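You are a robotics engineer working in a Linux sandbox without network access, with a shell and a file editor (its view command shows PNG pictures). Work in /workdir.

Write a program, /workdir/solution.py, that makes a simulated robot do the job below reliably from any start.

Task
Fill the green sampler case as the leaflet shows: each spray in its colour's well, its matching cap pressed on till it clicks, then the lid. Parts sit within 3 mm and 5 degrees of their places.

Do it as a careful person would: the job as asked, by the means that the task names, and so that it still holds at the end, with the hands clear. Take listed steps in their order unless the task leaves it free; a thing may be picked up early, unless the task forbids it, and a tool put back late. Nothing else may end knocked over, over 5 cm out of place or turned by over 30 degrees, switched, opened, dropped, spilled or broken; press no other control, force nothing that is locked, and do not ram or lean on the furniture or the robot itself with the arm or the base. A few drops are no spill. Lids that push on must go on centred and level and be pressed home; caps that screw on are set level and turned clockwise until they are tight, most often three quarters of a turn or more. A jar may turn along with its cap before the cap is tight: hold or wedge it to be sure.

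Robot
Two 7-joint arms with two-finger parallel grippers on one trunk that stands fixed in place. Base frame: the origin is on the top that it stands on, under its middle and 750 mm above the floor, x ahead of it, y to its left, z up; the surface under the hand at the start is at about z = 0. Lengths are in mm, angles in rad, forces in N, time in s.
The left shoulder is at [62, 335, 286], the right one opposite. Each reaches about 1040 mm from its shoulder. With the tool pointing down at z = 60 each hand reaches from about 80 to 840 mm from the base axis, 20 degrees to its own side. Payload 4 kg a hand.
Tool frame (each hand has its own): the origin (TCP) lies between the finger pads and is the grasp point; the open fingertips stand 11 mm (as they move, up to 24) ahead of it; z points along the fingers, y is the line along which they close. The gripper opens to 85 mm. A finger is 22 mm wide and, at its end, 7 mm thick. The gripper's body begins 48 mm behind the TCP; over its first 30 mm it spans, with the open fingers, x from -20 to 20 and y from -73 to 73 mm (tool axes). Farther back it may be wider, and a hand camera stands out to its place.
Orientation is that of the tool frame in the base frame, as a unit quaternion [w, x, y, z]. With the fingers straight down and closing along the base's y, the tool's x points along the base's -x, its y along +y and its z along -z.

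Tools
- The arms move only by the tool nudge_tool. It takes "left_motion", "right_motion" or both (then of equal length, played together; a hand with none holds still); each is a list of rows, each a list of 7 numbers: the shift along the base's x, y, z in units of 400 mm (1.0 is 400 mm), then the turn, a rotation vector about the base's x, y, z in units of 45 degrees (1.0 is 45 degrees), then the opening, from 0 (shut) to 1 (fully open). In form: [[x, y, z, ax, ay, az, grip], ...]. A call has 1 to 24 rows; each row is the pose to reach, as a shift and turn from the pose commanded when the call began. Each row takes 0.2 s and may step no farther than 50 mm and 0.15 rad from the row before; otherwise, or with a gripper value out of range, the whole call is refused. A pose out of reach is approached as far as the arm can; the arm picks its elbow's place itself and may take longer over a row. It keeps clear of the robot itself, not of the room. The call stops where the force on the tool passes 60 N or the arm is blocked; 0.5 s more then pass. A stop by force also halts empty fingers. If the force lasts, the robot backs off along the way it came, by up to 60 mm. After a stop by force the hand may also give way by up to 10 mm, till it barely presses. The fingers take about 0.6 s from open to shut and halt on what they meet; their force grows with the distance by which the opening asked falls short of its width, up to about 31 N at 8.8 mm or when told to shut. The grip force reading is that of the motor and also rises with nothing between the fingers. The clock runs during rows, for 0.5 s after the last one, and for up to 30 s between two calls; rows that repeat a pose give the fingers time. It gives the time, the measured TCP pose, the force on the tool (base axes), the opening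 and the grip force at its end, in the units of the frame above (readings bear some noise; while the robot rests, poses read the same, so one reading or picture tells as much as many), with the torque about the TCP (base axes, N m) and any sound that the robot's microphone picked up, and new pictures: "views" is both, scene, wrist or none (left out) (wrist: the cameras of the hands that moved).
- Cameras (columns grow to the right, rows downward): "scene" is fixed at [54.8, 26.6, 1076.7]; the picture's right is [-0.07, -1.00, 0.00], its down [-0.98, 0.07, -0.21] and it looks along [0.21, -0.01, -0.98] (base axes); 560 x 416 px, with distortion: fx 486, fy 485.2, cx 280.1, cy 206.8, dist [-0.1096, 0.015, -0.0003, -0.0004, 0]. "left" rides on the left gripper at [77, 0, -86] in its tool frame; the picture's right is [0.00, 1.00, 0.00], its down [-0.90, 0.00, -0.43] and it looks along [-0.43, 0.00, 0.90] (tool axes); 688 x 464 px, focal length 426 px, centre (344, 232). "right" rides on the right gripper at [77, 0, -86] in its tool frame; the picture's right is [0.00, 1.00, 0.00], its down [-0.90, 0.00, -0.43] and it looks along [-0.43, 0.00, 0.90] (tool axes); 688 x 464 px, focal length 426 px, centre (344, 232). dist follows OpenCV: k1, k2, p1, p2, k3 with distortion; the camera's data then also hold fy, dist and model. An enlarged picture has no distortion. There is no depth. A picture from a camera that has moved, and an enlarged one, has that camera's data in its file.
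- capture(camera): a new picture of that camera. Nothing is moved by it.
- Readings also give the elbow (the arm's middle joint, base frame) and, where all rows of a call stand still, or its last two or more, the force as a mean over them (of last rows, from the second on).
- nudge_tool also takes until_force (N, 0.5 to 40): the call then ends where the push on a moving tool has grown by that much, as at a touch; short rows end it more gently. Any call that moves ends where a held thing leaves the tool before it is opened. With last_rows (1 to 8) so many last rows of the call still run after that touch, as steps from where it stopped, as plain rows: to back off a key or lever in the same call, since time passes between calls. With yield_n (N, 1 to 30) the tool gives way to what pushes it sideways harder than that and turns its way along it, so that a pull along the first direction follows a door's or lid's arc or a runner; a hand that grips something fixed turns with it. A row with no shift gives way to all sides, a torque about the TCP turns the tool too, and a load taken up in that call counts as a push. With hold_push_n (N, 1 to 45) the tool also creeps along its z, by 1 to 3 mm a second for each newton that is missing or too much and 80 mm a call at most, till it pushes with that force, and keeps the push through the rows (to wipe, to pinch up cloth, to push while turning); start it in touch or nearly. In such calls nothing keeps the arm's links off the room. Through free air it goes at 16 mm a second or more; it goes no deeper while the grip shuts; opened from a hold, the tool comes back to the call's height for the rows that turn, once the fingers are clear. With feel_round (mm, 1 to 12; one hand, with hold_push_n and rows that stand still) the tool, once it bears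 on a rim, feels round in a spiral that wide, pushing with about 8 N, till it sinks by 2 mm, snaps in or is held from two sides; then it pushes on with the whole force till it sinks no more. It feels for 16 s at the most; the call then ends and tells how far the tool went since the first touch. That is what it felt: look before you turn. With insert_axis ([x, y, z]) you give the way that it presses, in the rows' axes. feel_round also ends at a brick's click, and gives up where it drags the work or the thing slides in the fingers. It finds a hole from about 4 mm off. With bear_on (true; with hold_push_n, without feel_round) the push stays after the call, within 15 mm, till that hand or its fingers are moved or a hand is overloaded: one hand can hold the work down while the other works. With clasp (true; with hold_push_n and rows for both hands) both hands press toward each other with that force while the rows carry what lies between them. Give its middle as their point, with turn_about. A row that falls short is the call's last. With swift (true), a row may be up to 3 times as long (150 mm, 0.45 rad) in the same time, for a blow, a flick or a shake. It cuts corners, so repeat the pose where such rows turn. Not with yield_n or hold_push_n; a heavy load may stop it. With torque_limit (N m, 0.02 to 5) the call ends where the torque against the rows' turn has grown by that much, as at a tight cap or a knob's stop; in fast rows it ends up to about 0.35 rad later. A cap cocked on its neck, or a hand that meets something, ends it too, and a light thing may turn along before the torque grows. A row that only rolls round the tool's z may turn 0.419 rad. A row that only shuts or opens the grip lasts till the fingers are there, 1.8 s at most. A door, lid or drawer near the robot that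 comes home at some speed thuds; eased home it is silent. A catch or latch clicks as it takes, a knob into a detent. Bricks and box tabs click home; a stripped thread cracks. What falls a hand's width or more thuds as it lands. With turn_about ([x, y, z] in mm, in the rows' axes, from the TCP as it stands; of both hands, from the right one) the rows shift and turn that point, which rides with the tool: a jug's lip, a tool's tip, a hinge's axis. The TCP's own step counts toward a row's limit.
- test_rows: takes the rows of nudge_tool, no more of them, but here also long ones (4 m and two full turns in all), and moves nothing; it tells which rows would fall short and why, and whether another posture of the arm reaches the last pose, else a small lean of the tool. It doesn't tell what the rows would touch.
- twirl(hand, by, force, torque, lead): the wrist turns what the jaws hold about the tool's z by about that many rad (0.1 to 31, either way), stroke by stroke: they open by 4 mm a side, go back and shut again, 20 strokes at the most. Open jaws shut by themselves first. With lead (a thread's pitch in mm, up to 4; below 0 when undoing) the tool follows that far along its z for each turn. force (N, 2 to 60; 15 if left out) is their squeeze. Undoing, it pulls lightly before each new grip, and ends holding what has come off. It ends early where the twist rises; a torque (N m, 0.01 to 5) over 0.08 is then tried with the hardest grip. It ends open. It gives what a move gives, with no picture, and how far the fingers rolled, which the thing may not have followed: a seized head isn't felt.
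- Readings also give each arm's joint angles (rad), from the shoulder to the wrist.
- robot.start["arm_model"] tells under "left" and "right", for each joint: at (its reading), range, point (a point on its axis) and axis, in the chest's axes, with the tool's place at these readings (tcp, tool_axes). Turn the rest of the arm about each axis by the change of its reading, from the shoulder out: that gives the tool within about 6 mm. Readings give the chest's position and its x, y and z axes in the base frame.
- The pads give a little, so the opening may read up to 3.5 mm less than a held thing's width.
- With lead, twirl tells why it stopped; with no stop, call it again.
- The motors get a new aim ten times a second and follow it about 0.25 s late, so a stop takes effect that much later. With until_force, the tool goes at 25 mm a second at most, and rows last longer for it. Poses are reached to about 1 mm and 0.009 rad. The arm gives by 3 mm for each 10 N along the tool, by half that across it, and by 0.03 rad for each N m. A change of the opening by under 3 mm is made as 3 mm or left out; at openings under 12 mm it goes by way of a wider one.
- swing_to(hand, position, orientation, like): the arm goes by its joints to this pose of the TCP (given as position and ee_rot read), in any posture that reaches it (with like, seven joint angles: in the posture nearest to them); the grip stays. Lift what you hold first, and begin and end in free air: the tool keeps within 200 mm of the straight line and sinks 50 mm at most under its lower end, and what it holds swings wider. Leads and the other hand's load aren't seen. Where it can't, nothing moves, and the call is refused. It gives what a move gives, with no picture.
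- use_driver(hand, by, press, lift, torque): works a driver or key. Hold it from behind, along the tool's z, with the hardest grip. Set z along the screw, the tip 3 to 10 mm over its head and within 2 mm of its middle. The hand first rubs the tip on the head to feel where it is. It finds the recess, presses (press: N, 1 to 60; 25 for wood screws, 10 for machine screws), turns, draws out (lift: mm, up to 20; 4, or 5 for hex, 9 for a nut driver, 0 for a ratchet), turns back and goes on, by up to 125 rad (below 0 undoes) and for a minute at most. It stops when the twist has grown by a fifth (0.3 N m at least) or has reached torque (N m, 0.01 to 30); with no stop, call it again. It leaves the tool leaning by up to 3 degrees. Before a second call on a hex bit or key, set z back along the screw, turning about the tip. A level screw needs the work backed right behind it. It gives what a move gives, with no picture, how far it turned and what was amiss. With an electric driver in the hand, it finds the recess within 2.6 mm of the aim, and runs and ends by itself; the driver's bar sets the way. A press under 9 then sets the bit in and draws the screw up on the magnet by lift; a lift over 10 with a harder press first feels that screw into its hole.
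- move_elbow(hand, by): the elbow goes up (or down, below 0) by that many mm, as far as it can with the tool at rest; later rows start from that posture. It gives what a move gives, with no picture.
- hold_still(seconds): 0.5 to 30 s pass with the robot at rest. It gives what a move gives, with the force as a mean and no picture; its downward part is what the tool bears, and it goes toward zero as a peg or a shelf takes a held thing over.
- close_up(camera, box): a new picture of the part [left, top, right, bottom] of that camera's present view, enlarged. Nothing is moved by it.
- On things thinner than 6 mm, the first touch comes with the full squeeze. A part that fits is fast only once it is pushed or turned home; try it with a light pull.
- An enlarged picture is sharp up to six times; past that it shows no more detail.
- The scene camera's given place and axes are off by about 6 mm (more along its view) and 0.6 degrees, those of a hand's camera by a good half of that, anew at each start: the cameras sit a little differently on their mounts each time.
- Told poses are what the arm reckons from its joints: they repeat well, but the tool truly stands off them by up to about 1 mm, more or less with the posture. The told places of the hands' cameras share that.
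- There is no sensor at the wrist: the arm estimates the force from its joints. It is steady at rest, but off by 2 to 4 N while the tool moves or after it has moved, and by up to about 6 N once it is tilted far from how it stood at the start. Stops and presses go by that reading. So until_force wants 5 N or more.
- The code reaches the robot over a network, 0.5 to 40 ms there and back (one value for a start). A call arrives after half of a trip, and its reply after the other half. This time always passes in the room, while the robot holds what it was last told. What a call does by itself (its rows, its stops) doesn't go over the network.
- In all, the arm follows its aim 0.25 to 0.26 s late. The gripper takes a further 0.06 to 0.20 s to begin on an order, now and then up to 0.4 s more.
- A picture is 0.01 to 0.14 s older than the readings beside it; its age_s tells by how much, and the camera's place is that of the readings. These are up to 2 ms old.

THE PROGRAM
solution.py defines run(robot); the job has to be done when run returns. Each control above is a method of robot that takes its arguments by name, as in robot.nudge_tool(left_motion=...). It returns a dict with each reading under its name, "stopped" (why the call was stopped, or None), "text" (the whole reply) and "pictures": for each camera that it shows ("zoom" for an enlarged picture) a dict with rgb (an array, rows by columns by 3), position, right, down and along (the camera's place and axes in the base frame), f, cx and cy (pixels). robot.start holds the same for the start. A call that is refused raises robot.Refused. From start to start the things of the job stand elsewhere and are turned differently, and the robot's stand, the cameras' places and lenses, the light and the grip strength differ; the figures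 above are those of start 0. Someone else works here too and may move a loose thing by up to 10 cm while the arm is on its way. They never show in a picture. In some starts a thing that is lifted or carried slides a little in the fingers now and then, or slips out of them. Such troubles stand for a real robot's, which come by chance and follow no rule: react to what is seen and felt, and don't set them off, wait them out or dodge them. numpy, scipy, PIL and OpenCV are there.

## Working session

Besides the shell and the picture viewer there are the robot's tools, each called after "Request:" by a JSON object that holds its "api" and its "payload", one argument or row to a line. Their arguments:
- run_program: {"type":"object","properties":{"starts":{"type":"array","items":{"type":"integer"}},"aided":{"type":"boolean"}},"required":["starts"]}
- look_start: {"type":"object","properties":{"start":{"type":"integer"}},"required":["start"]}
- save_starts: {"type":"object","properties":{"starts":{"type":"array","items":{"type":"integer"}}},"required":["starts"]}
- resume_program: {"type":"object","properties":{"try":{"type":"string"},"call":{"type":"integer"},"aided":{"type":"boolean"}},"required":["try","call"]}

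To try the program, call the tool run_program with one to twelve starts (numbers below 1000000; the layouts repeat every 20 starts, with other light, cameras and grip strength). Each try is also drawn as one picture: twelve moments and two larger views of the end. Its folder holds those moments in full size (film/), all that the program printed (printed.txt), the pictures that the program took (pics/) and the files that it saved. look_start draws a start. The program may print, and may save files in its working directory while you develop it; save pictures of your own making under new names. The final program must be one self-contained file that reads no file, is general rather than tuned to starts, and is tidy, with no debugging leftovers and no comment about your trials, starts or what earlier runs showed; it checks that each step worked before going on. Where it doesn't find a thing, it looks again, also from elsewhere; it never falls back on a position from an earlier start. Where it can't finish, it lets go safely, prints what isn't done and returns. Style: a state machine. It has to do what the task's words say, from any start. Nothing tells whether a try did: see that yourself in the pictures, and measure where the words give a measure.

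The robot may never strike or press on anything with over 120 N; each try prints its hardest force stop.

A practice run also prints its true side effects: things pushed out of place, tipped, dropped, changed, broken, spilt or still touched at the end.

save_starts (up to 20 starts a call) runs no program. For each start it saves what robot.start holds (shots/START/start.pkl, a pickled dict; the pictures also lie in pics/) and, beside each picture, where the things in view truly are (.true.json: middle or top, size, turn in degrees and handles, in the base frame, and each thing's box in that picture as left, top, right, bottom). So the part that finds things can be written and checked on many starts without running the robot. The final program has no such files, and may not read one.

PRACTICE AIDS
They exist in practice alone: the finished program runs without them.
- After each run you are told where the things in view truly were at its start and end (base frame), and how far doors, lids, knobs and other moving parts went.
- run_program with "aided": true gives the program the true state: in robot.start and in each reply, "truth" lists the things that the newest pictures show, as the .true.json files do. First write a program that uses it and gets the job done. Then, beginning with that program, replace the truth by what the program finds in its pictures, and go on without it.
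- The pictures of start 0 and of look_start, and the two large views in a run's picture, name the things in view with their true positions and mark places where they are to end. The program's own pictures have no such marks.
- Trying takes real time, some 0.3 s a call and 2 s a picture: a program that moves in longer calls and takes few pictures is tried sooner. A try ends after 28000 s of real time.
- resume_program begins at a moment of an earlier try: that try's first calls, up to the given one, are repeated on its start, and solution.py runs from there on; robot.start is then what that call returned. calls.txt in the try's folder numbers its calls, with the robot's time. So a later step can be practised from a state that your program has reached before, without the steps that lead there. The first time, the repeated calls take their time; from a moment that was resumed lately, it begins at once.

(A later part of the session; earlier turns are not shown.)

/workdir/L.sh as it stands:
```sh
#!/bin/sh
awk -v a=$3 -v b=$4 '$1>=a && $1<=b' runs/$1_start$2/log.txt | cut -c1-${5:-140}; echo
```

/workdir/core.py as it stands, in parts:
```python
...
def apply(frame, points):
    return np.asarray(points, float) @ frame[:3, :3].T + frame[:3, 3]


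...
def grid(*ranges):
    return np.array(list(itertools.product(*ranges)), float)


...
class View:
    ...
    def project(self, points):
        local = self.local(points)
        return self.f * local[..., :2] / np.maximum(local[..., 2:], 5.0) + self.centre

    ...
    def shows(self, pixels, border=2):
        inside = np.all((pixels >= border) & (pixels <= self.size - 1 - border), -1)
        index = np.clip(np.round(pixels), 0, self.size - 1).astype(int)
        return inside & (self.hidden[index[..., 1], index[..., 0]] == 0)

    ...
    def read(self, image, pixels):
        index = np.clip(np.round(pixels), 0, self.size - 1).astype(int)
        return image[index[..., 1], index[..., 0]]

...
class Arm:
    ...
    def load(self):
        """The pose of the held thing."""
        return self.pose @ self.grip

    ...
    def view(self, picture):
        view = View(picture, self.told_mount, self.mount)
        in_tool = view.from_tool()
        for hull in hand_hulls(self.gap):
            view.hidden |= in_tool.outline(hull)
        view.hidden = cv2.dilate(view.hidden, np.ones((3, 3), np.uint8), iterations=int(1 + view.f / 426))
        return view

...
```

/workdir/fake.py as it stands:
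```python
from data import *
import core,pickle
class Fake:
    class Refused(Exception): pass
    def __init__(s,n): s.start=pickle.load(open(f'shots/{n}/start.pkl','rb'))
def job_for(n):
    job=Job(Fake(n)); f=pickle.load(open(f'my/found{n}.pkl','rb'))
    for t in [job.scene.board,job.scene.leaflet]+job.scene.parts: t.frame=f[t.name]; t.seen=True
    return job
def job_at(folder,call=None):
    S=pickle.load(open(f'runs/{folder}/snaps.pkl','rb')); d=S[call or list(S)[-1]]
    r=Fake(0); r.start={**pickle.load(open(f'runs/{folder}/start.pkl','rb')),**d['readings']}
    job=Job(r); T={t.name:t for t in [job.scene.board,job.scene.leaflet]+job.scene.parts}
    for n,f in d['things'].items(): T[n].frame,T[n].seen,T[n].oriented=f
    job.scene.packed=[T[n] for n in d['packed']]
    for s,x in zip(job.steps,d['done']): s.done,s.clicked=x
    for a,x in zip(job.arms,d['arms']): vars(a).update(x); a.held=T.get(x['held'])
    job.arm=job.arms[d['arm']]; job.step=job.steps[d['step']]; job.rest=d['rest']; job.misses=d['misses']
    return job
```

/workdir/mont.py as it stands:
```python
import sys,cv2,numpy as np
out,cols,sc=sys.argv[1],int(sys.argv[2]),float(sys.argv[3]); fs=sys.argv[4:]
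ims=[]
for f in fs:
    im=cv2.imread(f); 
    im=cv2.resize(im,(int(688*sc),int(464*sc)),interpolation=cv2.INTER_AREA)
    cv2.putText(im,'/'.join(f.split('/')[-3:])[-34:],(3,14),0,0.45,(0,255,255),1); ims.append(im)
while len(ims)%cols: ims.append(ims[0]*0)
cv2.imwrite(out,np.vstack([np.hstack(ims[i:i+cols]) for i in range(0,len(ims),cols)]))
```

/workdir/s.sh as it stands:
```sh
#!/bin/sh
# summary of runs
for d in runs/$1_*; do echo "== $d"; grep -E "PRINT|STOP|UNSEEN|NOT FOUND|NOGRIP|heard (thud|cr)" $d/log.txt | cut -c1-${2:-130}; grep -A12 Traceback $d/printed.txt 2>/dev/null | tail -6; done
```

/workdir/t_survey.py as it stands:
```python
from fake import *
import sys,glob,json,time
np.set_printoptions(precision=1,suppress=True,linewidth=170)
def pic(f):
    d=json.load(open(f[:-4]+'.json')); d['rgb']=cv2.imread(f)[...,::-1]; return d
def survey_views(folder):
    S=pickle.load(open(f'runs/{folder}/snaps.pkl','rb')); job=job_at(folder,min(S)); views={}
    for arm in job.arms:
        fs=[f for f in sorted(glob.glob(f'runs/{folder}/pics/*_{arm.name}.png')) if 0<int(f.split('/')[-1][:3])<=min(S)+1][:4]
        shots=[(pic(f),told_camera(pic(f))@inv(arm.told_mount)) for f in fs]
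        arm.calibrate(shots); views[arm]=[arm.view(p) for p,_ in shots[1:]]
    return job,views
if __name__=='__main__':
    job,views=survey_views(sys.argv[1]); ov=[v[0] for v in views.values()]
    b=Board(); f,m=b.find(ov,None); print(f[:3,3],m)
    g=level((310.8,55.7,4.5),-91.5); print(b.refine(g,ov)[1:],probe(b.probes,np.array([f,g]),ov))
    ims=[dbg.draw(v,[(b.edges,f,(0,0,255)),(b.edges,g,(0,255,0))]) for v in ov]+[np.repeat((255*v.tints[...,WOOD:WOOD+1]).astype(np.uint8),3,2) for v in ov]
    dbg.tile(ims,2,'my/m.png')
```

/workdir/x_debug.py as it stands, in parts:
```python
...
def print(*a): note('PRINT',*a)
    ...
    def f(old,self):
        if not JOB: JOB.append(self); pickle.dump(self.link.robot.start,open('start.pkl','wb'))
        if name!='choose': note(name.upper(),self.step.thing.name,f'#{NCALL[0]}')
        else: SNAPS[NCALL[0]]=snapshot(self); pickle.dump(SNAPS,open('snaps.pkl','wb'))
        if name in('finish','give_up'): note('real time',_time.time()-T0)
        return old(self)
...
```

Request:
{"api": "run_program", "payload": {
  "starts": [44,45,40,41,42,43,46,47,48,49,50,51],
  "aided": true
}}

```text
start 44: the program ran to its end; ended at 893 s after 444 calls; force stops 0; side effects: none; picture: runs/040_start44/film.png
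truly, at the start (base frame, mm): sampler case middle [280.0, 39.0, 25.0], turned -44.0 degrees; foam insert middle [388.0, 359.0, 32.0], turned -102.0 degrees; sampler lid middle [388.0, -180.0, 44.0], turned -91.0 degrees; yellow sample spray middle [258.0, 214.0, 44.0], turned -91.0 degrees; pink sample spray middle [262.0, 358.0, 44.0], turned -91.0 degrees; purple sample spray middle [257.0, 166.0, 44.0], turned -91.0 degrees; blue sample spray middle [260.0, 310.0, 44.0], turned -91.0 degrees; orange sample spray middle [259.0, 262.0, 44.0], turned -91.0 degrees; yellow spray cap middle [196.0, -208.0, 18.0], turned 175.0 degrees; pink spray cap middle [185.0, -264.0, 18.0], turned -62.0 degrees; purple spray cap middle [303.0, -75.0, 18.0], turned -6.0 degrees; blue spray cap middle [292.0, -269.0, 18.0], turned -25.0 degrees; orange spray cap middle [243.0, -309.0, 9.0], turned -8.0 degrees; sampler leaflet middle [608.0, 41.0, 133.0], turned -95.0 degrees; sampler kit board middle [311.0, 57.0, 11.0], turned -91.0 degrees
truly, at the end (base frame, mm): sampler case middle [272.0, 39.0, 25.0], turned -44.0 degrees; foam insert middle [271.0, 39.0, 35.0], turned 136.0 degrees; sampler lid middle [270.0, 39.0, 76.0], turned 136.0 degrees; yellow sample spray middle [317.0, -6.0, 67.0], turned 14.0 degrees; pink sample spray middle [293.0, 17.0, 67.0], turned 55.0 degrees; purple sample spray middle [270.0, 39.0, 67.0], turned 124.0 degrees; blue sample spray middle [247.0, 61.0, 67.0], turned 91.0 degrees; orange sample spray middle [225.0, 85.0, 67.0], turned 89.0 degrees; yellow spray cap middle [317.0, -6.0, 95.0], turned -29.0 degrees; pink spray cap middle [293.0, 17.0, 95.0], turned -148.0 degrees; purple spray cap middle [270.0, 39.0, 95.0], turned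 120.0 degrees; blue spray cap middle [247.0, 61.0, 95.0], turned 41.0 degrees; orange spray cap middle [225.0, 85.0, 95.0], turned 130.0 degrees

start 45: the program ran to its end; ended at 853 s after 455 calls; force stops 0; side effects: none; picture: runs/040_start45/film.png
truly, at the start (base frame, mm): sampler case middle [212.0, 40.0, 25.0], turned 169.0 degrees; foam insert middle [320.0, 254.0, 32.0], turned -90.0 degrees; sampler lid middle [418.0, -268.0, 44.0], turned 2.0 degrees; yellow sample spray middle [223.0, 156.0, 44.0], turned -90.0 degrees; pink sample spray middle [223.0, 300.0, 44.0], turned -90.0 degrees; purple sample spray middle [223.0, 108.0, 44.0], turned -90.0 degrees; blue sample spray middle [223.0, 252.0, 44.0], turned -90.0 degrees; orange sample spray middle [223.0, 204.0, 44.0], turned -90.0 degrees; yellow spray cap middle [256.0, -291.0, 17.0], turned 87.0 degrees; pink spray cap middle [133.0, -193.0, 9.0], turned -137.0 degrees; purple spray cap middle [132.0, -354.0, 8.0], turned -125.0 degrees; blue spray cap middle [311.0, -184.0, 17.0], turned 79.0 degrees; orange spray cap middle [273.0, -221.0, 17.0], turned 45.0 degrees; sampler leaflet middle [555.0, 58.0, 133.0], turned -86.0 degrees; sampler kit board middle [281.0, 0.0, 11.0], turned -90.0 degrees
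truly, at the end (base frame, mm): sampler case middle [217.0, 44.0, 25.0], turned 169.0 degrees; foam insert middle [218.0, 44.0, 35.0], turned -11.0 degrees; sampler lid middle [218.0, 44.0, 76.0], turned 169.0 degrees; yellow sample spray middle [156.0, 56.0, 67.0], turned 156.0 degrees; pink sample spray middle [187.0, 51.0, 67.0], turned -49.0 degrees; purple sample spray middle [219.0, 45.0, 67.0], turned 64.0 degrees; blue sample spray middle [250.0, 39.0, 67.0], turned 146.0 degrees; orange sample spray middle [281.0, 33.0, 67.0], turned -112.0 degrees; yellow spray cap middle [156.0, 56.0, 95.0], turned 4.0 degrees; pink spray cap middle [187.0, 51.0, 95.0], turned 6.0 degrees; purple spray cap middle [219.0, 45.0, 95.0], turned 65.0 degrees; blue spray cap middle [250.0, 39.0, 95.0], turned 5.0 degrees; orange spray cap middle [281.0, 33.0, 95.0], turned 4.0 degrees

start 40: the program ran to its end; ended at 907 s after 458 calls; force stops 0; side effects: none; picture: runs/040_start40/film.png
truly, at the start (base frame, mm): sampler case middle [284.0, 73.0, 25.0], turned -162.0 degrees; foam insert middle [469.0, 358.0, 32.0], turned -129.0 degrees; sampler lid middle [417.0, -189.0, 44.0], turned -90.0 degrees; yellow sample spray middle [275.0, 202.0, 44.0], turned -90.0 degrees; pink sample spray middle [274.0, 346.0, 44.0], turned -90.0 degrees; purple sample spray middle [275.0, 154.0, 44.0], turned -90.0 degrees; blue sample spray middle [275.0, 298.0, 44.0], turned -90.0 degrees; orange sample spray middle [275.0, 250.0, 44.0], turned -90.0 degrees; yellow spray cap middle [361.0, -80.0, 18.0], turned -169.0 degrees; pink spray cap middle [226.0, -283.0, 18.0], turned 167.0 degrees; purple spray cap middle [175.0, -137.0, 8.0], turned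 -166.0 degrees; blue spray cap middle [364.0, -289.0, 18.0], turned -174.0 degrees; orange spray cap middle [177.0, -55.0, 9.0], turned 172.0 degrees; sampler leaflet middle [622.0, 0.0, 133.0], turned -87.0 degrees; sampler kit board middle [333.0, 46.0, 11.0], turned -90.0 degrees
truly, at the end (base frame, mm): sampler case middle [291.0, 70.0, 25.0], turned -162.0 degrees; foam insert middle [291.0, 69.0, 35.0], turned 18.0 degrees; sampler lid middle [291.0, 69.0, 76.0], turned -162.0 degrees; yellow sample spray middle [230.0, 49.0, 67.0], turned -134.0 degrees; pink sample spray middle [261.0, 59.0, 67.0], turned -91.0 degrees; purple sample spray middle [291.0, 69.0, 67.0], turned 19.0 degrees; blue sample spray middle [321.0, 80.0, 67.0], turned -89.0 degrees; orange sample spray middle [352.0, 88.0, 67.0], turned -52.0 degrees; yellow spray cap middle [230.0, 49.0, 95.0], turned -142.0 degrees; pink spray cap middle [261.0, 59.0, 95.0], turned 63.0 degrees; purple spray cap middle [291.0, 69.0, 95.0], turned 94.0 degrees; blue spray cap middle [321.0, 80.0, 95.0], turned 25.0 degrees; orange spray cap middle [352.0, 88.0, 95.0], turned 22.0 degrees

start 41: the program ran to its end; ended at 864 s after 435 calls; force stops 0; side effects: none; picture: runs/040_start41/film.png
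truly, at the start (base frame, mm): sampler case middle [327.0, 53.0, 25.0], turned 136.0 degrees; foam insert middle [323.0, 314.0, 32.0], turned -112.0 degrees; sampler lid middle [362.0, -226.0, 44.0], turned -90.0 degrees; yellow sample spray middle [222.0, 165.0, 44.0], turned -90.0 degrees; pink sample spray middle [222.0, 309.0, 44.0], turned -90.0 degrees; purple sample spray middle [222.0, 117.0, 44.0], turned -90.0 degrees; blue sample spray middle [222.0, 261.0, 44.0], turned -90.0 degrees; orange sample spray middle [222.0, 213.0, 44.0], turned -90.0 degrees; yellow spray cap middle [259.0, -172.0, 18.0], turned -153.0 degrees; pink spray cap middle [215.0, -320.0, 18.0], turned -19.0 degrees; purple spray cap middle [117.0, -125.0, 8.0], turned -145.0 degrees; blue spray cap middle [284.0, -343.0, 8.0], turned -93.0 degrees; orange spray cap middle [166.0, -224.0, 18.0], turned -152.0 degrees; sampler leaflet middle [561.0, 57.0, 133.0], turned -86.0 degrees; sampler kit board middle [280.0, 9.0, 11.0], turned -90.0 degrees
truly, at the end (base frame, mm): sampler case middle [321.0, 55.0, 25.0], turned 136.0 degrees; foam insert middle [320.0, 55.0, 35.0], turned 136.0 degrees; sampler lid middle [320.0, 55.0, 76.0], turned 136.0 degrees; yellow sample spray middle [366.0, 11.0, 67.0], turned 40.0 degrees; pink sample spray middle [343.0, 33.0, 67.0], turned 103.0 degrees; purple sample spray middle [320.0, 54.0, 67.0], turned 81.0 degrees; blue sample spray middle [296.0, 77.0, 67.0], turned -38.0 degrees; orange sample spray middle [274.0, 100.0, 67.0], turned -128.0 degrees; yellow spray cap middle [366.0, 11.0, 95.0], turned -49.0 degrees; pink spray cap middle [343.0, 33.0, 95.0], turned 151.0 degrees; purple spray cap middle [320.0, 54.0, 95.0],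 turned -9.0 degrees; blue spray cap middle [296.0, 77.0, 95.0], turned 41.0 degrees; orange spray cap middle [274.0, 100.0, 95.0], turned 141.0 degrees

start 42: the program ran to its end; ended at 1047 s after 525 calls; force stops 0; side effects: none; picture: runs/040_start42/film.png
truly, at the start (base frame, mm): sampler case middle [365.0, 25.0, 25.0], turned 28.0 degrees; foam insert middle [486.0, 332.0, 30.0], turned 23.0 degrees; sampler lid middle [381.0, -199.0, 44.0], turned 95.0 degrees; yellow sample spray middle [275.0, 199.0, 44.0], turned -90.0 degrees; pink sample spray middle [276.0, 343.0, 44.0], turned -90.0 degrees; purple sample spray middle [275.0, 151.0, 44.0], turned -90.0 degrees; blue sample spray middle [276.0, 295.0, 44.0], turned -90.0 degrees; orange sample spray middle [275.0, 247.0, 44.0], turned -90.0 degrees; yellow spray cap middle [290.0, -250.0, 18.0], turned -98.0 degrees; pink spray cap middle [362.0, -72.0, 18.0], turned 134.0 degrees; purple spray cap middle [187.0, -185.0, 9.0], turned -159.0 degrees; blue spray cap middle [228.0, -136.0, 18.0], turned -94.0 degrees; orange spray cap middle [262.0, -310.0, 9.0], turned -158.0 degrees; sampler leaflet middle [606.0, 20.0, 133.0], turned -88.0 degrees; sampler kit board middle [333.0, 43.0, 11.0], turned -90.0 degrees
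truly, at the end (base frame, mm): sampler case middle [360.0, 25.0, 25.0], turned 28.0 degrees; foam insert middle [360.0, 26.0, 35.0], turned -152.0 degrees; sampler lid middle [360.0, 26.0, 76.0], turned -152.0 degrees; yellow sample spray middle [417.0, 56.0, 67.0], turned -106.0 degrees; pink sample spray middle [387.0, 41.0, 67.0], turned 97.0 degrees; purple sample spray middle [359.0, 25.0, 67.0], turned -157.0 degrees; blue sample spray middle [331.0, 11.0, 67.0], turned 104.0 degrees; orange sample spray middle [303.0, -5.0, 67.0], turned 136.0 degrees; yellow spray cap middle [417.0, 56.0, 95.0], turned 32.0 degrees; pink spray cap middle [387.0, 41.0, 95.0], turned -167.0 degrees; purple spray cap middle [359.0, 25.0, 95.0], turned -130.0 degrees; blue spray cap middle [331.0, 11.0, 95.0], turned 143.0 degrees; orange spray cap middle [303.0, -5.0, 95.0], turned -46.0 degrees

start 43: the program ran to its end; ended at 881 s after 454 calls; force stops 0; side effects: none; picture: runs/040_start43/film.png
truly, at the start (base frame, mm): sampler case middle [298.0, -45.0, 25.0], turned -134.0 degrees; foam insert middle [398.0, 310.0, 32.0], turned -67.0 degrees; sampler lid middle [364.0, -235.0, 44.0], turned -90.0 degrees; yellow sample spray middle [223.0, 156.0, 44.0], turned -90.0 degrees; pink sample spray middle [223.0, 300.0, 44.0], turned -90.0 degrees; purple sample spray middle [223.0, 108.0, 44.0], turned -90.0 degrees; blue sample spray middle [223.0, 252.0, 44.0], turned -90.0 degrees; orange sample spray middle [223.0, 204.0, 44.0], turned -90.0 degrees; yellow spray cap middle [132.0, -182.0, 9.0], turned -61.0 degrees; pink spray cap middle [428.0, -292.0, 9.0], turned -79.0 degrees; purple spray cap middle [230.0, -282.0, 18.0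], turned 103.0 degrees; blue spray cap middle [148.0, -364.0, 9.0], turned 62.0 degrees; orange spray cap middle [283.0, -212.0, 18.0], turned -60.0 degrees; sampler leaflet middle [572.0, -37.0, 133.0], turned -94.0 degrees; sampler kit board middle [281.0, 0.0, 11.0], turned -90.0 degrees
truly, at the end (base frame, mm): sampler case middle [299.0, -50.0, 25.0], turned -134.0 degrees; foam insert middle [299.0, -51.0, 35.0], turned -134.0 degrees; sampler lid middle [299.0, -51.0, 76.0], turned -134.0 degrees; yellow sample spray middle [344.0, -5.0, 67.0], turned 147.0 degrees; pink sample spray middle [321.0, -28.0, 67.0], turned 1.0 degrees; purple sample spray middle [299.0, -50.0, 67.0], turned -11.0 degrees; blue sample spray middle [276.0, -75.0, 67.0], turned -145.0 degrees; orange sample spray middle [254.0, -97.0, 67.0], turned 119.0 degrees; yellow spray cap middle [344.0, -5.0, 95.0], turned 65.0 degrees; pink spray cap middle [321.0, -28.0, 95.0], turned -149.0 degrees; purple spray cap middle [299.0, -50.0, 95.0], turned 160.0 degrees; blue spray cap middle [276.0, -75.0, 95.0], turned -151.0 degrees; orange spray cap middle [254.0, -97.0, 95.0], turned -79.0 degrees

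start 46: the program ran to its end; ended at 207 s after 111 calls; force stops 0; side effects: none; picture: runs/040_start46/film.png
truly, at the start (base frame, mm): sampler case middle [378.0, 52.0, 25.0], turned 93.0 degrees; foam insert middle [406.0, 319.0, 32.0], turned 99.0 degrees; sampler lid middle [384.0, -212.0, 44.0], turned -94.0 degrees; yellow sample spray middle [271.0, 160.0, 44.0], turned -89.0 degrees; pink sample spray middle [269.0, 304.0, 44.0], turned -89.0 degrees; purple sample spray middle [272.0, 112.0, 44.0], turned -89.0 degrees; blue sample spray middle [270.0, 256.0, 44.0], turned -89.0 degrees; orange sample spray middle [270.0, 208.0, 44.0], turned -89.0 degrees; yellow spray cap middle [182.0, -126.0, 8.0], turned -163.0 degrees; pink spray cap middle [326.0, -379.0, 8.0], turned -13.0 degrees; purple spray cap middle [452.0, -319.0, 18.0], turned 90.0 degrees; blue spray cap middle [264.0, -263.0, 18.0], turned -40.0 degrees; orange spray cap middle [391.0, -347.0, 8.0], turned -123.0 degrees; sampler leaflet middle [593.0, 89.0, 133.0], turned -88.0 degrees; sampler kit board middle [332.0, 5.0, 11.0], turned -89.0 degrees
truly, at the end (base frame, mm): sampler case middle [378.0, 52.0, 25.0], turned 93.0 degrees; foam insert middle [360.0, -1.0, 64.0], turned -150.0 degrees; sampler lid middle [384.0, -212.0, 44.0], turned -94.0 degrees; yellow sample spray middle [271.0, 160.0, 44.0], turned -89.0 degrees; pink sample spray middle [269.0, 304.0, 44.0], turned -89.0 degrees; purple sample spray middle [272.0, 112.0, 44.0], turned -89.0 degrees; blue sample spray middle [270.0, 256.0, 44.0], turned -89.0 degrees; orange sample spray middle [270.0, 208.0, 44.0], turned -89.0 degrees; yellow spray cap middle [182.0, -126.0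, 8.0], turned -163.0 degrees; pink spray cap middle [326.0, -379.0, 8.0], turned -13.0 degrees; purple spray cap middle [450.0, -319.0, 17.0], turned -179.0 degrees; blue spray cap middle [263.0, -264.0, 17.0], turned -131.0 degrees; orange spray cap middle [391.0, -347.0, 8.0], turned -123.0 degrees

start 47: the program ran to its end; ended at 433 s after 246 calls; force stops 0; side effects: none; picture: runs/040_start47/film.png
truly, at the start (base frame, mm): sampler case middle [310.0, 35.0, 25.0], turned -163.0 degrees; foam insert middle [388.0, 332.0, 32.0], turned -3.0 degrees; sampler lid middle [388.0, -180.0, 44.0], turned -94.0 degrees; yellow sample spray middle [272.0, 219.0, 44.0], turned -94.0 degrees; pink sample spray middle [281.0, 362.0, 44.0], turned -94.0 degrees; purple sample spray middle [269.0, 171.0, 44.0], turned -94.0 degrees; blue sample spray middle [278.0, 314.0, 44.0], turned -94.0 degrees; orange sample spray middle [275.0, 267.0, 44.0], turned -94.0 degrees; yellow spray cap middle [218.0, 173.0, 18.0], turned -147.0 degrees; pink spray cap middle [225.0, -316.0, 9.0], turned -115.0 degrees; purple spray cap middle [283.0, -257.0, 18.0], turned -179.0 degrees; blue spray cap middle [208.0, -244.0, 18.0], turned 169.0 degrees; orange spray cap middle [191.0, -56.0, 18.0], turned 85.0 degrees; sampler leaflet middle [608.0, 46.0, 133.0], turned -88.0 degrees; sampler kit board middle [320.0, 59.0, 11.0], turned -94.0 degrees
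truly, at the end (base frame, mm): sampler case middle [314.0, 36.0, 25.0], turned -163.0 degrees; foam insert middle [314.0, 36.0, 35.0], turned 17.0 degrees; sampler lid middle [388.0, -180.0, 44.0], turned -94.0 degrees; yellow sample spray middle [253.0, 18.0, 67.0], turned -43.0 degrees; pink sample spray middle [284.0, 27.0, 67.0], turned -89.0 degrees; purple sample spray middle [315.0, 37.0, 67.0], turned 3.0 degrees; blue sample spray middle [345.0, 46.0, 67.0], turned -94.0 degrees; orange sample spray middle [376.0, 56.0, 67.0], turned -60.0 degrees; yellow spray cap middle [253.0, 18.0, 95.0], turned -147.0 degrees; pink spray cap middle [102.0, -8.0, 9.0], turned 67.0 degrees; purple spray cap middle [283.0, -255.0, 17.0], turned 91.0 degrees; blue spray cap middle [207.0, -246.0, 17.0], turned -101.0 degrees; orange spray cap middle [189.0, -56.0, 17.0], turned 175.0 degrees

start 48: the program ran to its end; ended at 860 s after 448 calls; force stops 0; side effects: none; picture: runs/040_start48/film.png
truly, at the start (base frame, mm): sampler case middle [318.0, -37.0, 25.0], turned 77.0 degrees; foam insert middle [322.0, 292.0, 32.0], turned 142.0 degrees; sampler lid middle [361.0, -236.0, 44.0], turned -90.0 degrees; yellow sample spray middle [220.0, 155.0, 44.0], turned -90.0 degrees; pink sample spray middle [219.0, 299.0, 44.0], turned -90.0 degrees; purple sample spray middle [220.0, 107.0, 44.0], turned -90.0 degrees; blue sample spray middle [219.0, 251.0, 44.0], turned -90.0 degrees; orange sample spray middle [220.0, 203.0, 44.0], turned -90.0 degrees; yellow spray cap middle [300.0, 136.0, 18.0], turned -162.0 degrees; pink spray cap middle [273.0, -279.0, 18.0], turned -12.0 degrees; purple spray cap middle [125.0, -289.0, 11.0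], turned -156.0 degrees; blue spray cap middle [182.0, -270.0, 18.0], turned 58.0 degrees; orange spray cap middle [198.0, -149.0, 18.0], turned 165.0 degrees; sampler leaflet middle [559.0, -61.0, 133.0], turned -84.0 degrees; sampler kit board middle [278.0, -1.0, 11.0], turned -90.0 degrees
truly, at the end (base frame, mm): sampler case middle [316.0, -33.0, 25.0], turned 76.0 degrees; foam insert middle [316.0, -32.0, 35.0], turned 76.0 degrees; sampler lid middle [316.0, -32.0, 76.0], turned 76.0 degrees; yellow sample spray middle [301.0, -94.0, 67.0], turned -154.0 degrees; pink sample spray middle [309.0, -62.0, 67.0], turned 66.0 degrees; purple sample spray middle [315.0, -32.0, 67.0], turned 137.0 degrees; blue sample spray middle [324.0, -1.0, 67.0], turned -97.0 degrees; orange sample spray middle [332.0, 31.0, 67.0], turned 152.0 degrees; yellow spray cap middle [301.0, -94.0, 95.0], turned -168.0 degrees; pink spray cap middle [309.0, -62.0, 95.0], turned 61.0 degrees; purple spray cap middle [315.0, -32.0, 95.0], turned -89.0 degrees; blue spray cap middle [324.0, -1.0, 95.0], turned 91.0 degrees; orange spray cap middle [332.0, 31.0, 95.0], turned 151.0 degrees

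start 49: the program ran to its end; ended at 790 s after 423 calls; force stops 0; side effects: none; picture: runs/040_start49/film.png
truly, at the start (base frame, mm): sampler case middle [349.0, 71.0, 25.0], turned 17.0 degrees; foam insert middle [417.0, 360.0, 32.0], turned -165.0 degrees; sampler lid middle [441.0, -132.0, 44.0], turned -93.0 degrees; yellow sample spray middle [274.0, 206.0, 44.0], turned -90.0 degrees; pink sample spray middle [274.0, 350.0, 44.0], turned -90.0 degrees; purple sample spray middle [274.0, 158.0, 44.0], turned -90.0 degrees; blue sample spray middle [274.0, 302.0, 44.0], turned -90.0 degrees; orange sample spray middle [274.0, 254.0, 44.0], turned -90.0 degrees; yellow spray cap middle [345.0, -107.0, 17.0], turned 20.0 degrees; pink spray cap middle [177.0, -250.0, 9.0], turned 145.0 degrees; purple spray cap middle [329.0, -285.0, 18.0], turned 88.0 degrees; blue spray cap middle [207.0, -317.0, 9.0], turned -98.0 degrees; orange spray cap middle [205.0, -169.0, 17.0], turned -40.0 degrees; sampler leaflet middle [599.0, 81.0, 133.0], turned -95.0 degrees; sampler kit board middle [331.0, 50.0, 11.0], turned -90.0 degrees
truly, at the end (base frame, mm): sampler case middle [355.0, 77.0, 25.0], turned 16.0 degrees; foam insert middle [356.0, 78.0, 35.0], turned 16.0 degrees; sampler lid middle [356.0, 78.0, 76.0], turned 16.0 degrees; yellow sample spray middle [295.0, 61.0, 67.0], turned -82.0 degrees; pink sample spray middle [325.0, 70.0, 67.0], turned -88.0 degrees; purple sample spray middle [356.0, 78.0, 67.0], turned -27.0 degrees; blue sample spray middle [387.0, 88.0, 67.0], turned -90.0 degrees; orange sample spray middle [418.0, 97.0, 67.0], turned -54.0 degrees; yellow spray cap middle [295.0, 61.0, 95.0],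 turned 171.0 degrees; pink spray cap middle [325.0, 70.0, 95.0], turned 18.0 degrees; purple spray cap middle [356.0, 78.0, 95.0], turned 30.0 degrees; blue spray cap middle [387.0, 88.0, 95.0], turned 18.0 degrees; orange spray cap middle [418.0, 97.0, 95.0], turned 30.0 degrees

start 50: the program ran to its end; ended at 879 s after 456 calls; force stops 0; side effects: none; picture: runs/040_start50/film.png
truly, at the start (base frame, mm): sampler case middle [252.0, 52.0, 25.0], turned 128.0 degrees; foam insert middle [423.0, 191.0, 32.0], turned 109.0 degrees; sampler lid middle [407.0, -166.0, 44.0], turned -91.0 degrees; yellow sample spray middle [275.0, 228.0, 44.0], turned -91.0 degrees; pink sample spray middle [277.0, 372.0, 44.0], turned -91.0 degrees; purple sample spray middle [274.0, 180.0, 44.0], turned -91.0 degrees; blue sample spray middle [276.0, 324.0, 44.0], turned -91.0 degrees; orange sample spray middle [275.0, 276.0, 44.0], turned -91.0 degrees; yellow spray cap middle [239.0, -142.0, 18.0], turned 18.0 degrees; pink spray cap middle [224.0, -102.0, 18.0], turned -119.0 degrees; purple spray cap middle [308.0, -64.0, 18.0], turned -72.0 degrees; blue spray cap middle [338.0, -235.0, 18.0], turned 9.0 degrees; orange spray cap middle [307.0, -181.0, 18.0], turned 51.0 degrees; sampler leaflet middle [622.0, -43.0, 133.0], turned -92.0 degrees; sampler kit board middle [329.0, 71.0, 11.0], turned -91.0 degrees
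truly, at the end (base frame, mm): sampler case middle [254.0, 50.0, 25.0], turned 126.0 degrees; foam insert middle [255.0, 49.0, 35.0], turned 126.0 degrees; sampler lid middle [255.0, 49.0, 76.0], turned -54.0 degrees; yellow sample spray middle [292.0, -3.0, 67.0], turned 81.0 degrees; pink sample spray middle [273.0, 24.0, 67.0], turned 77.0 degrees; purple sample spray middle [255.0, 50.0, 67.0], turned -22.0 degrees; blue sample spray middle [236.0, 75.0, 67.0], turned -162.0 degrees; orange sample spray middle [217.0, 101.0, 67.0], turned -158.0 degrees; yellow spray cap middle [292.0, -3.0, 95.0], turned -39.0 degrees; pink spray cap middle [273.0, 24.0, 95.0], turned -124.0 degrees; purple spray cap middle [255.0, 50.0, 95.0], turned 111.0 degrees; blue spray cap middle [236.0, 75.0, 95.0], turned 101.0 degrees; orange spray cap middle [217.0, 101.0, 95.0], turned 51.0 degrees

start 51: the program ran to its end; ended at 917 s after 478 calls; force stops 0; side effects: none; picture: runs/040_start51/film.png
truly, at the start (base frame, mm): sampler case middle [317.0, -2.0, 25.0], turned -56.0 degrees; foam insert middle [324.0, 225.0, 32.0], turned 132.0 degrees; sampler lid middle [335.0, -222.0, 44.0], turned 15.0 degrees; yellow sample spray middle [224.0, 156.0, 44.0], turned -90.0 degrees; pink sample spray middle [224.0, 300.0, 44.0], turned -90.0 degrees; purple sample spray middle [224.0, 108.0, 44.0], turned -90.0 degrees; blue sample spray middle [224.0, 252.0, 44.0], turned -90.0 degrees; orange sample spray middle [224.0, 204.0, 44.0], turned -90.0 degrees; yellow spray cap middle [216.0, -316.0, 18.0], turned 74.0 degrees; pink spray cap middle [186.0, -264.0, 18.0], turned 59.0 degrees; purple spray cap middle [426.0, -298.0, 11.0],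 turned 12.0 degrees; blue spray cap middle [322.0, -359.0, 9.0], turned -59.0 degrees; orange spray cap middle [221.0, -116.0, 18.0], turned 82.0 degrees; sampler leaflet middle [551.0, -89.0, 133.0], turned -90.0 degrees; sampler kit board middle [281.0, 0.0, 11.0], turned -90.0 degrees
truly, at the end (base frame, mm): sampler case middle [318.0, 3.0, 25.0], turned -55.0 degrees; foam insert middle [319.0, 3.0, 35.0], turned 125.0 degrees; sampler lid middle [319.0, 3.0, 76.0], turned 125.0 degrees; yellow sample spray middle [355.0, -49.0, 67.0], turned -3.0 degrees; pink sample spray middle [337.0, -24.0, 67.0], turned -96.0 degrees; purple sample spray middle [319.0, 4.0, 67.0], turned -176.0 degrees; blue sample spray middle [301.0, 30.0, 67.0], turned -35.0 degrees; orange sample spray middle [283.0, 56.0, 67.0], turned -161.0 degrees; yellow spray cap middle [355.0, -49.0, 95.0], turned -40.0 degrees; pink spray cap middle [337.0, -24.0, 95.0], turned -167.0 degrees; purple spray cap middle [319.0, 4.0, 95.0], turned -10.0 degrees; blue spray cap middle [301.0, 30.0, 95.0], turned 109.0 degrees; orange spray cap middle [283.0, 56.0, 95.0], turned 69.0 degrees
```

```bash
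cd /workdir; ./s.sh 040 130 | grep -v "filled"
```

```text
== runs/040_start40
373   UNSEEN pink cap 0.12 0.36 [-1.5 -1.2  0.  -0.  -0.  -0.3] err [-1.4 -7.3  3. ] k054
373 PRINT Trouble: the pink cap is not where it was.
412   UNSEEN pink cap 0.04 0.02 [ 0.2 -2.9 -0.  -0.   0.  -2.4] err [-99.6  -1.8  -0.4] k061
412 PRINT Trouble: the pink cap is not where it was.
617 PRINT Trouble: the left arm finds no free way.
== runs/040_start41
== runs/040_start42
398 STOP stopped in row 7 (left hand): the held thing left the tool; the commanded pose is now the measured one
398 PRINT Trouble: the left arm could not rise (stopped in row 7 (left hand): the held thing left the tool; the commanded pose is 
900   UNSEEN orange cap 0.18 0.07 [ 2.7 -1.2  0.   0.  -0.   0.4] err [ 17.7 -10.2  -0.5] k114
900 PRINT Trouble: the orange cap is not where it was.
== runs/040_start43
659 PRINT Trouble: the right arm stopped short (out of reach).
== runs/040_start44
== runs/040_start45
368   UNSEEN yellow cap 0.13 -0.07 [-1.8 -4.  -0.   0.   0.  -0.3] err [ -7.8 -14.   -0.5] k050
368 PRINT Trouble: the yellow cap is not where it was.
== runs/040_start46
100   UNSEEN case 0.55 0.73 [ 0.2 -0.6 -0.2 -0.  -0.  -0. ] err [ 0.4 -0.7 -0.6] k003 k004
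100 PRINT Trouble: the case is not where it was.
107   UNSEEN case 0.58 0.77 [-0.3  0.2 -0.9 -0.1 -0.   0. ] err [ 0.4 -0.6 -0.9] k007 k008
107 PRINT Trouble: the case is not where it was.
114   UNSEEN case 0.57 0.77 [-0.5  0.2 -0.9 -0.1 -0.   0. ] err [ 0.4 -0.5 -0.9] k011 k012
114 PRINT Trouble: the case is not where it was.
122   UNSEEN case 0.57 0.74 [-0.4 -0.1 -0.9 -0.1 -0.   0. ] err [ 0.3 -0.7 -0.9] k015 k016
122 PRINT Trouble: the case is not where it was.
165   UNSEEN case 0.56 0.73 [-0.4 -0.1 -0.8 -0.  -0.   0. ] err [ 0.4 -0.7 -0.8] k022 k023
165 PRINT Trouble: the case is not where it was.
173   UNSEEN case 0.51 0.68 [-0.3 -0.1 -0.5 -0.  -0.  -0. ] err [ 0.4 -0.9 -0.5] k026 k027
173 PRINT Trouble: the case is not where it was.
180   UNSEEN case 0.54 0.70 [-0.1  0.2 -0.6 -0.  -0.   0. ] err [ 0.5 -0.7 -0.6] k030 k031
180 PRINT Trouble: the case is not where it was.
188   UNSEEN case 0.53 0.72 [-0.5  0.  -0.4 -0.  -0.  -0. ] err [ 0.3 -0.8 -0.4] k034 k035
188 PRINT Trouble: the case is not where it was.
199   UNSEEN insert 0.08 -0.26 [ 0.9 -2.   0.   1.2  0.5 -0. ] err [  0.9  -1.  -32. ] k036
207 PRINT Not in place: insert, yellow spray, pink spray, purple spray, blue spray, orange spray, yellow cap, pink cap, purple cap
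== runs/040_start47
392 heard thud
392 STOP stopped (right hand): the held thing left the tool; the commanded pose is now the measured one
392 PRINT Trouble: the right arm's swing stopped short (stopped (right hand): the held thing left the tool; the commanded pose is 
402 PRINT Trouble: no hand can take the pink cap.
407 PRINT Trouble: no hand can take the pink cap.
410 PRINT Trouble: no hand can take the pink cap.
412 PRINT Trouble: no hand can take the pink cap.
415 PRINT Trouble: no hand can take the pink cap.
417 PRINT Trouble: no hand can take the pink cap.
420 PRINT Trouble: no hand can take the pink cap.
422 PRINT Trouble: no hand can take the pink cap.
433 PRINT Not in place: pink cap, purple cap, blue cap, orange cap, lid.
== runs/040_start48
== runs/040_start49
== runs/040_start50
== runs/040_start51
```

```bash
cd /workdir; R=runs/040_start46; python3 mont.py my/m.png 2 1 $R/k003*.jpg $R/k004*.jpg $R/k005*.jpg $R/k031*.jpg; ./L.sh 040 46 60 110 150; ./L.sh 040 47 360 410 150
```

```text
85   see insert 1.00 1.41 [ 0.3 -0.4 -0.3  0.7 -0.  -0.1] err [-0.1  0.1 -0.9] k000
89   see insert 1.00 1.39 [-0.  -0.4  0.4 -0.1  0.2 -0. ] err [-0.1 -0.3 -0.5] k001
94   grip 0.98 232 [-0.6 -0.   0.6  0.   0.2 -0. ] 28.50 err [ 0.   0.2 -0.4] k002
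94 PLACE insert #32
100   UNSEEN case 0.55 0.73 [ 0.2 -0.6 -0.2 -0.  -0.  -0. ] err [ 0.4 -0.7 -0.6] k003 k004
100 PRINT Trouble: the case is not where it was.
100 RECOVER insert #36
101   grip 1.00 232 [ 0. -0. -0.  0.  0. -0.] 28.50 err [-0.1  0.2 -0.7] k005
101 SEARCH insert #38
101   seek case True 0.98 [378.7  51.2  25. ] err [ 0.7 -0.8 -0. ] k006
101 PLACE insert #39
107   UNSEEN case 0.58 0.77 [-0.3  0.2 -0.9 -0.1 -0.   0. ] err [ 0.4 -0.6 -0.9] k007 k008
107 PRINT Trouble: the case is not where it was.
107 RECOVER insert #43
108   grip 0.99 232 [-0. -0. -0.  0. -0.  0.] 28.50 err [ 0.3 -0.2 -0.4] k009
108 SEARCH insert #45
108   seek case True 0.92 [378.8  51.3  25. ] err [ 0.8 -0.7 -0. ] k010
108 PLACE insert #46

369   see pink cap 0.99 1.72 [ 0.  -0.9  0.6  0.4 -0.2 -0.1] err [-0.2 -0.6 -0.6] k056
375   see pink cap 0.88 1.56 [-0.4 -0.1 -0.   0.2 -0.1  0.4] err [-0.5 -0.6 -0.7] k057
380   grip 0.98 66 [ 0.2 -0.  -0.3 -0.2  0.5  0.4] 16.90 err [-0.3 -0.7  0.1] k058
380 PLACE pink cap #218
392 heard thud
392 STOP stopped (right hand): the held thing left the tool; the commanded pose is now the measured one
392 PRINT Trouble: the right arm's swing stopped short (stopped (right hand): the held thing left the tool; the commanded pose is now the measured one
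392 RECOVER pink cap #221
394 SEARCH pink cap #223
394   seek pink cap True 1.38 [101.9  -8.3   8.4] err [-0.1 -0.3 -0.6] k059
394 INSPECT pink cap #224
398   see pink cap 0.90 1.36 [ 0.   0.   0.1 -0.  -0.  -0. ] err [ 0.2 -0.3 -0.3] k060
402   see pink cap 1.00 1.42 [-0.1  0.  -0.2  0.   0.1 -0. ] err [-0.3 -0.4 -1.5] k061 k062
402   bore 0.43655503 [-0.9  0.4  0. ]
402 PICK pink cap #228
402 PRINT Trouble: no hand can take the pink cap.
402 RECOVER pink cap #228
407 PICK pink cap #230
407 PRINT Trouble: no hand can take the pink cap.
407 RECOVER pink cap #230
410 PICK pink cap #232
410 PRINT Trouble: no hand can take the pink cap.
410 RECOVER pink cap #232
```

View /workdir/my/m.png

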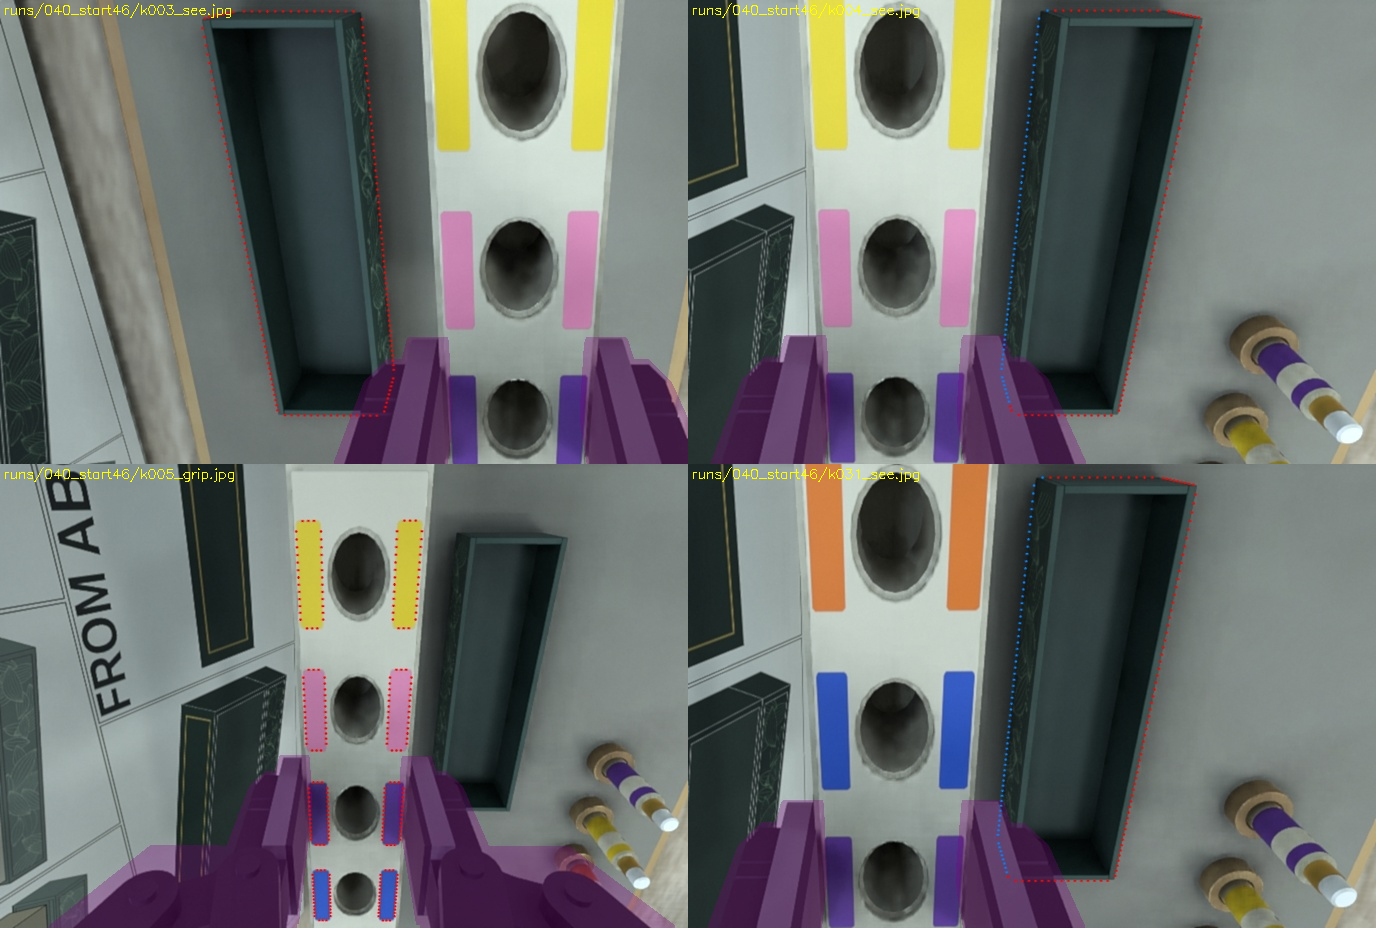

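```bash
cd /workdir; cat > t_wb.py <<'E'
from t_survey import *
def med(v,P):
    px=v.project(P); ok=v.shows(px)
    return np.median(v.read(v.rgb,px[ok]),0) if ok.sum()>10 else np.full(3,np.nan)
out=[]
for folder in sys.argv[1:]:
    folder=folder.split('/')[-1]
    S=pickle.load(open(f'runs/{folder}/snaps.pkl','rb')); job=job_at(folder,min(S)); sc=job.scene
    for arm in job.arms:
        fs=[f for f in sorted(glob.glob(f'runs/{folder}/pics/*_{arm.name}.png')) if 0<int(f.split('/')[-1][:3])<=min(S)+1][1:4]
        vs=[arm.view(pic(f)) for f in fs]
        B=np.array([med(v,apply(sc.board.frame,grid(range(-310,311,10),range(-110,111,10),(4.5,)))) for v in vs])
        L=np.array([med(v,apply(sc.lid.frame,grid(range(-70,71,5),(-8,0,8),(35,)))) for v in vs])
        I=np.array([med(v,apply(sc.insert.frame,grid((-48,-16,16,48),range(-8,9,2),(23,)))) for v in vs])
        ch=lambda c:np.round(100*c[...,[0,2]]/c[...,1:2]).astype(int).tolist() if np.isfinite(c).all() else None
        b=B[0]; print(folder[4:],arm.name[0],b.round().astype(int),ch(B),'lid',ch(np.nanmean(L,0)),ch(np.nanmean(L/B,0)),'ins',ch(np.nanmean(I/B,0)))
E
python3 t_wb.py runs/040_* runs/039_start2[0458] runs/039_start3[56] 2>/dev/null
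```

```text
start40 l [146 135 126] [[108, 93], [107, 92]] lid None None ins [100, 97]
start40 r [136 133 124] [[102, 93], [102, 93], [103, 94]] lid [80, 96] [79, 103] ins None
start41 l [139 130 119] [[107, 92], [107, 91], [107, 91]] lid None None ins [99, 97]
start41 r [103 101  93] [[102, 92], [102, 92]] lid [78, 94] [77, 102] ins None
start42 l [116 109 101] [[106, 93], [106, 92]] lid None None ins [100, 98]
start42 r [127 114 101] [[111, 89], [112, 88], [112, 88]] lid [85, 90] [76, 102] ins None
start43 l [139 129 115] [[108, 89], [107, 89], [107, 89]] lid None None ins [99, 98]
start43 r [131 126 112] [[104, 89], [104, 89]] lid [80, 89] [77, 100] ins None
start44 l [115 107  96] [[107, 90], [109, 89], [108, 90]] lid [79, 92] [74, 102] ins [99, 99]
start44 r [111 104  90] [[107, 87], [108, 86]] lid [83, 88] [77, 102] ins None
start45 l [123 124 115] [[99, 93], [99, 92]] lid None None ins [100, 98]
start45 r [138 135 123] [[102, 91], [102, 91], [103, 90]] lid [78, 91] [76, 100] ins None
start46 l [117 124 121] [[94, 98], [94, 98], [94, 97]] lid [71, 99] [75, 103] ins [100, 97]
start46 r [118 113 102] [[104, 90], [103, 90]] lid [81, 91] [78, 101] ins None
start47 l [118 119 114] [[99, 96], [99, 96]] lid [74, 96] [75, 100] ins [101, 97]
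start47 r [117 121 118] [[97, 98], [97, 98]] lid [76, 98] [78, 100] ins None
start48 l [131 121 108] [[108, 89], [108, 90]] lid None None ins [100, 98]
start48 r [116 110 103] [[105, 94], [104, 93]] lid [79, 93] [76, 100] ins None
start49 l [146 128 109] [[114, 85], [113, 85]] lid [86, 86] [75, 101] ins [99, 98]
start49 r [132 128 115] [[103, 90], [103, 90], [104, 90]] lid [80, 92] [78, 103] ins None
start50 l [119 111 101] [[107, 91], [107, 90]] lid [78, 90] [73, 99] ins [100, 98]
start50 r [122 117 106] [[104, 91], [105, 91], [104, 91]] lid [82, 92] [79, 101] ins [101, 98]
start51 l [126 114 106] [[111, 93], [111, 92]] lid None None ins [99, 98]
start51 r [117 109 101] [[107, 93], [106, 93], [108, 92]] lid [82, 94] [76, 102] ins None
start20 l [120 112 101] [[107, 90], [108, 90]] lid None None ins [100, 98]
start20 r [131 126 117] [[104, 93], [104, 94], [105, 94]] lid [82, 96] [79, 103] ins [101, 98]
start24 l [160 148 131] [[108, 89], [108, 88], [108, 88]] lid [79, 90] [74, 102] ins [97, 98]
start24 r [145 134 117] [[108, 87], [108, 87]] lid [83, 89] [77, 102] ins None
start25 l [130 123 109] [[106, 89], [107, 89]] lid None None ins [99, 98]
start25 r [139 127 113] [[109, 89], [108, 89], [108, 88]] lid [83, 90] [77, 101] ins None
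start28 l [151 137 121] [[110, 88], [109, 88], [110, 89]] lid None None ins [98, 99]
start28 r [124 110  95] [[113, 86], [112, 87]] lid [86, 87] [77, 101] ins None
start35 l [137 134 131] [[102, 98], [103, 99], [102, 99]] lid None None ins [100, 97]
start35 r [104 101  96] [[103, 95], [103, 95]] lid [79, 96] [77, 101] ins None
start36 l [140 128 108] [[109, 84], [109, 84], [109, 84]] lid [84, 85] [77, 101] ins [100, 99]
start36 r [138 130 112] [[106, 86], [107, 87]] lid [83, 88] [78, 102] ins None
```

```bash
cd /workdir; R=runs/040_start47; ls $R/film | tail -5; python3 mont.py my/m.png 2 1 $R/k059*.jpg $R/k060*.jpg $R/film/$(ls $R/film | tail -1) $R/film/$(ls $R/film | tail -2 | head -1); grep -n -A8 "^218 " $R/calls.txt
```

```text
07_208s.png
08_245s.png
09_313s.png
10_369s.png
11_433s.png
218:218 380.5 s close_up
219-219 382.0 s nudge_tool
220-220 388.0 s swing_to
221-221 391.8 s swing_to
222-222 392.7 s nudge_tool
223-223 393.8 s nudge_tool
224-224 393.8 s capture
225-225 397.8 s nudge_tool
226-226 397.8 s close_up
```

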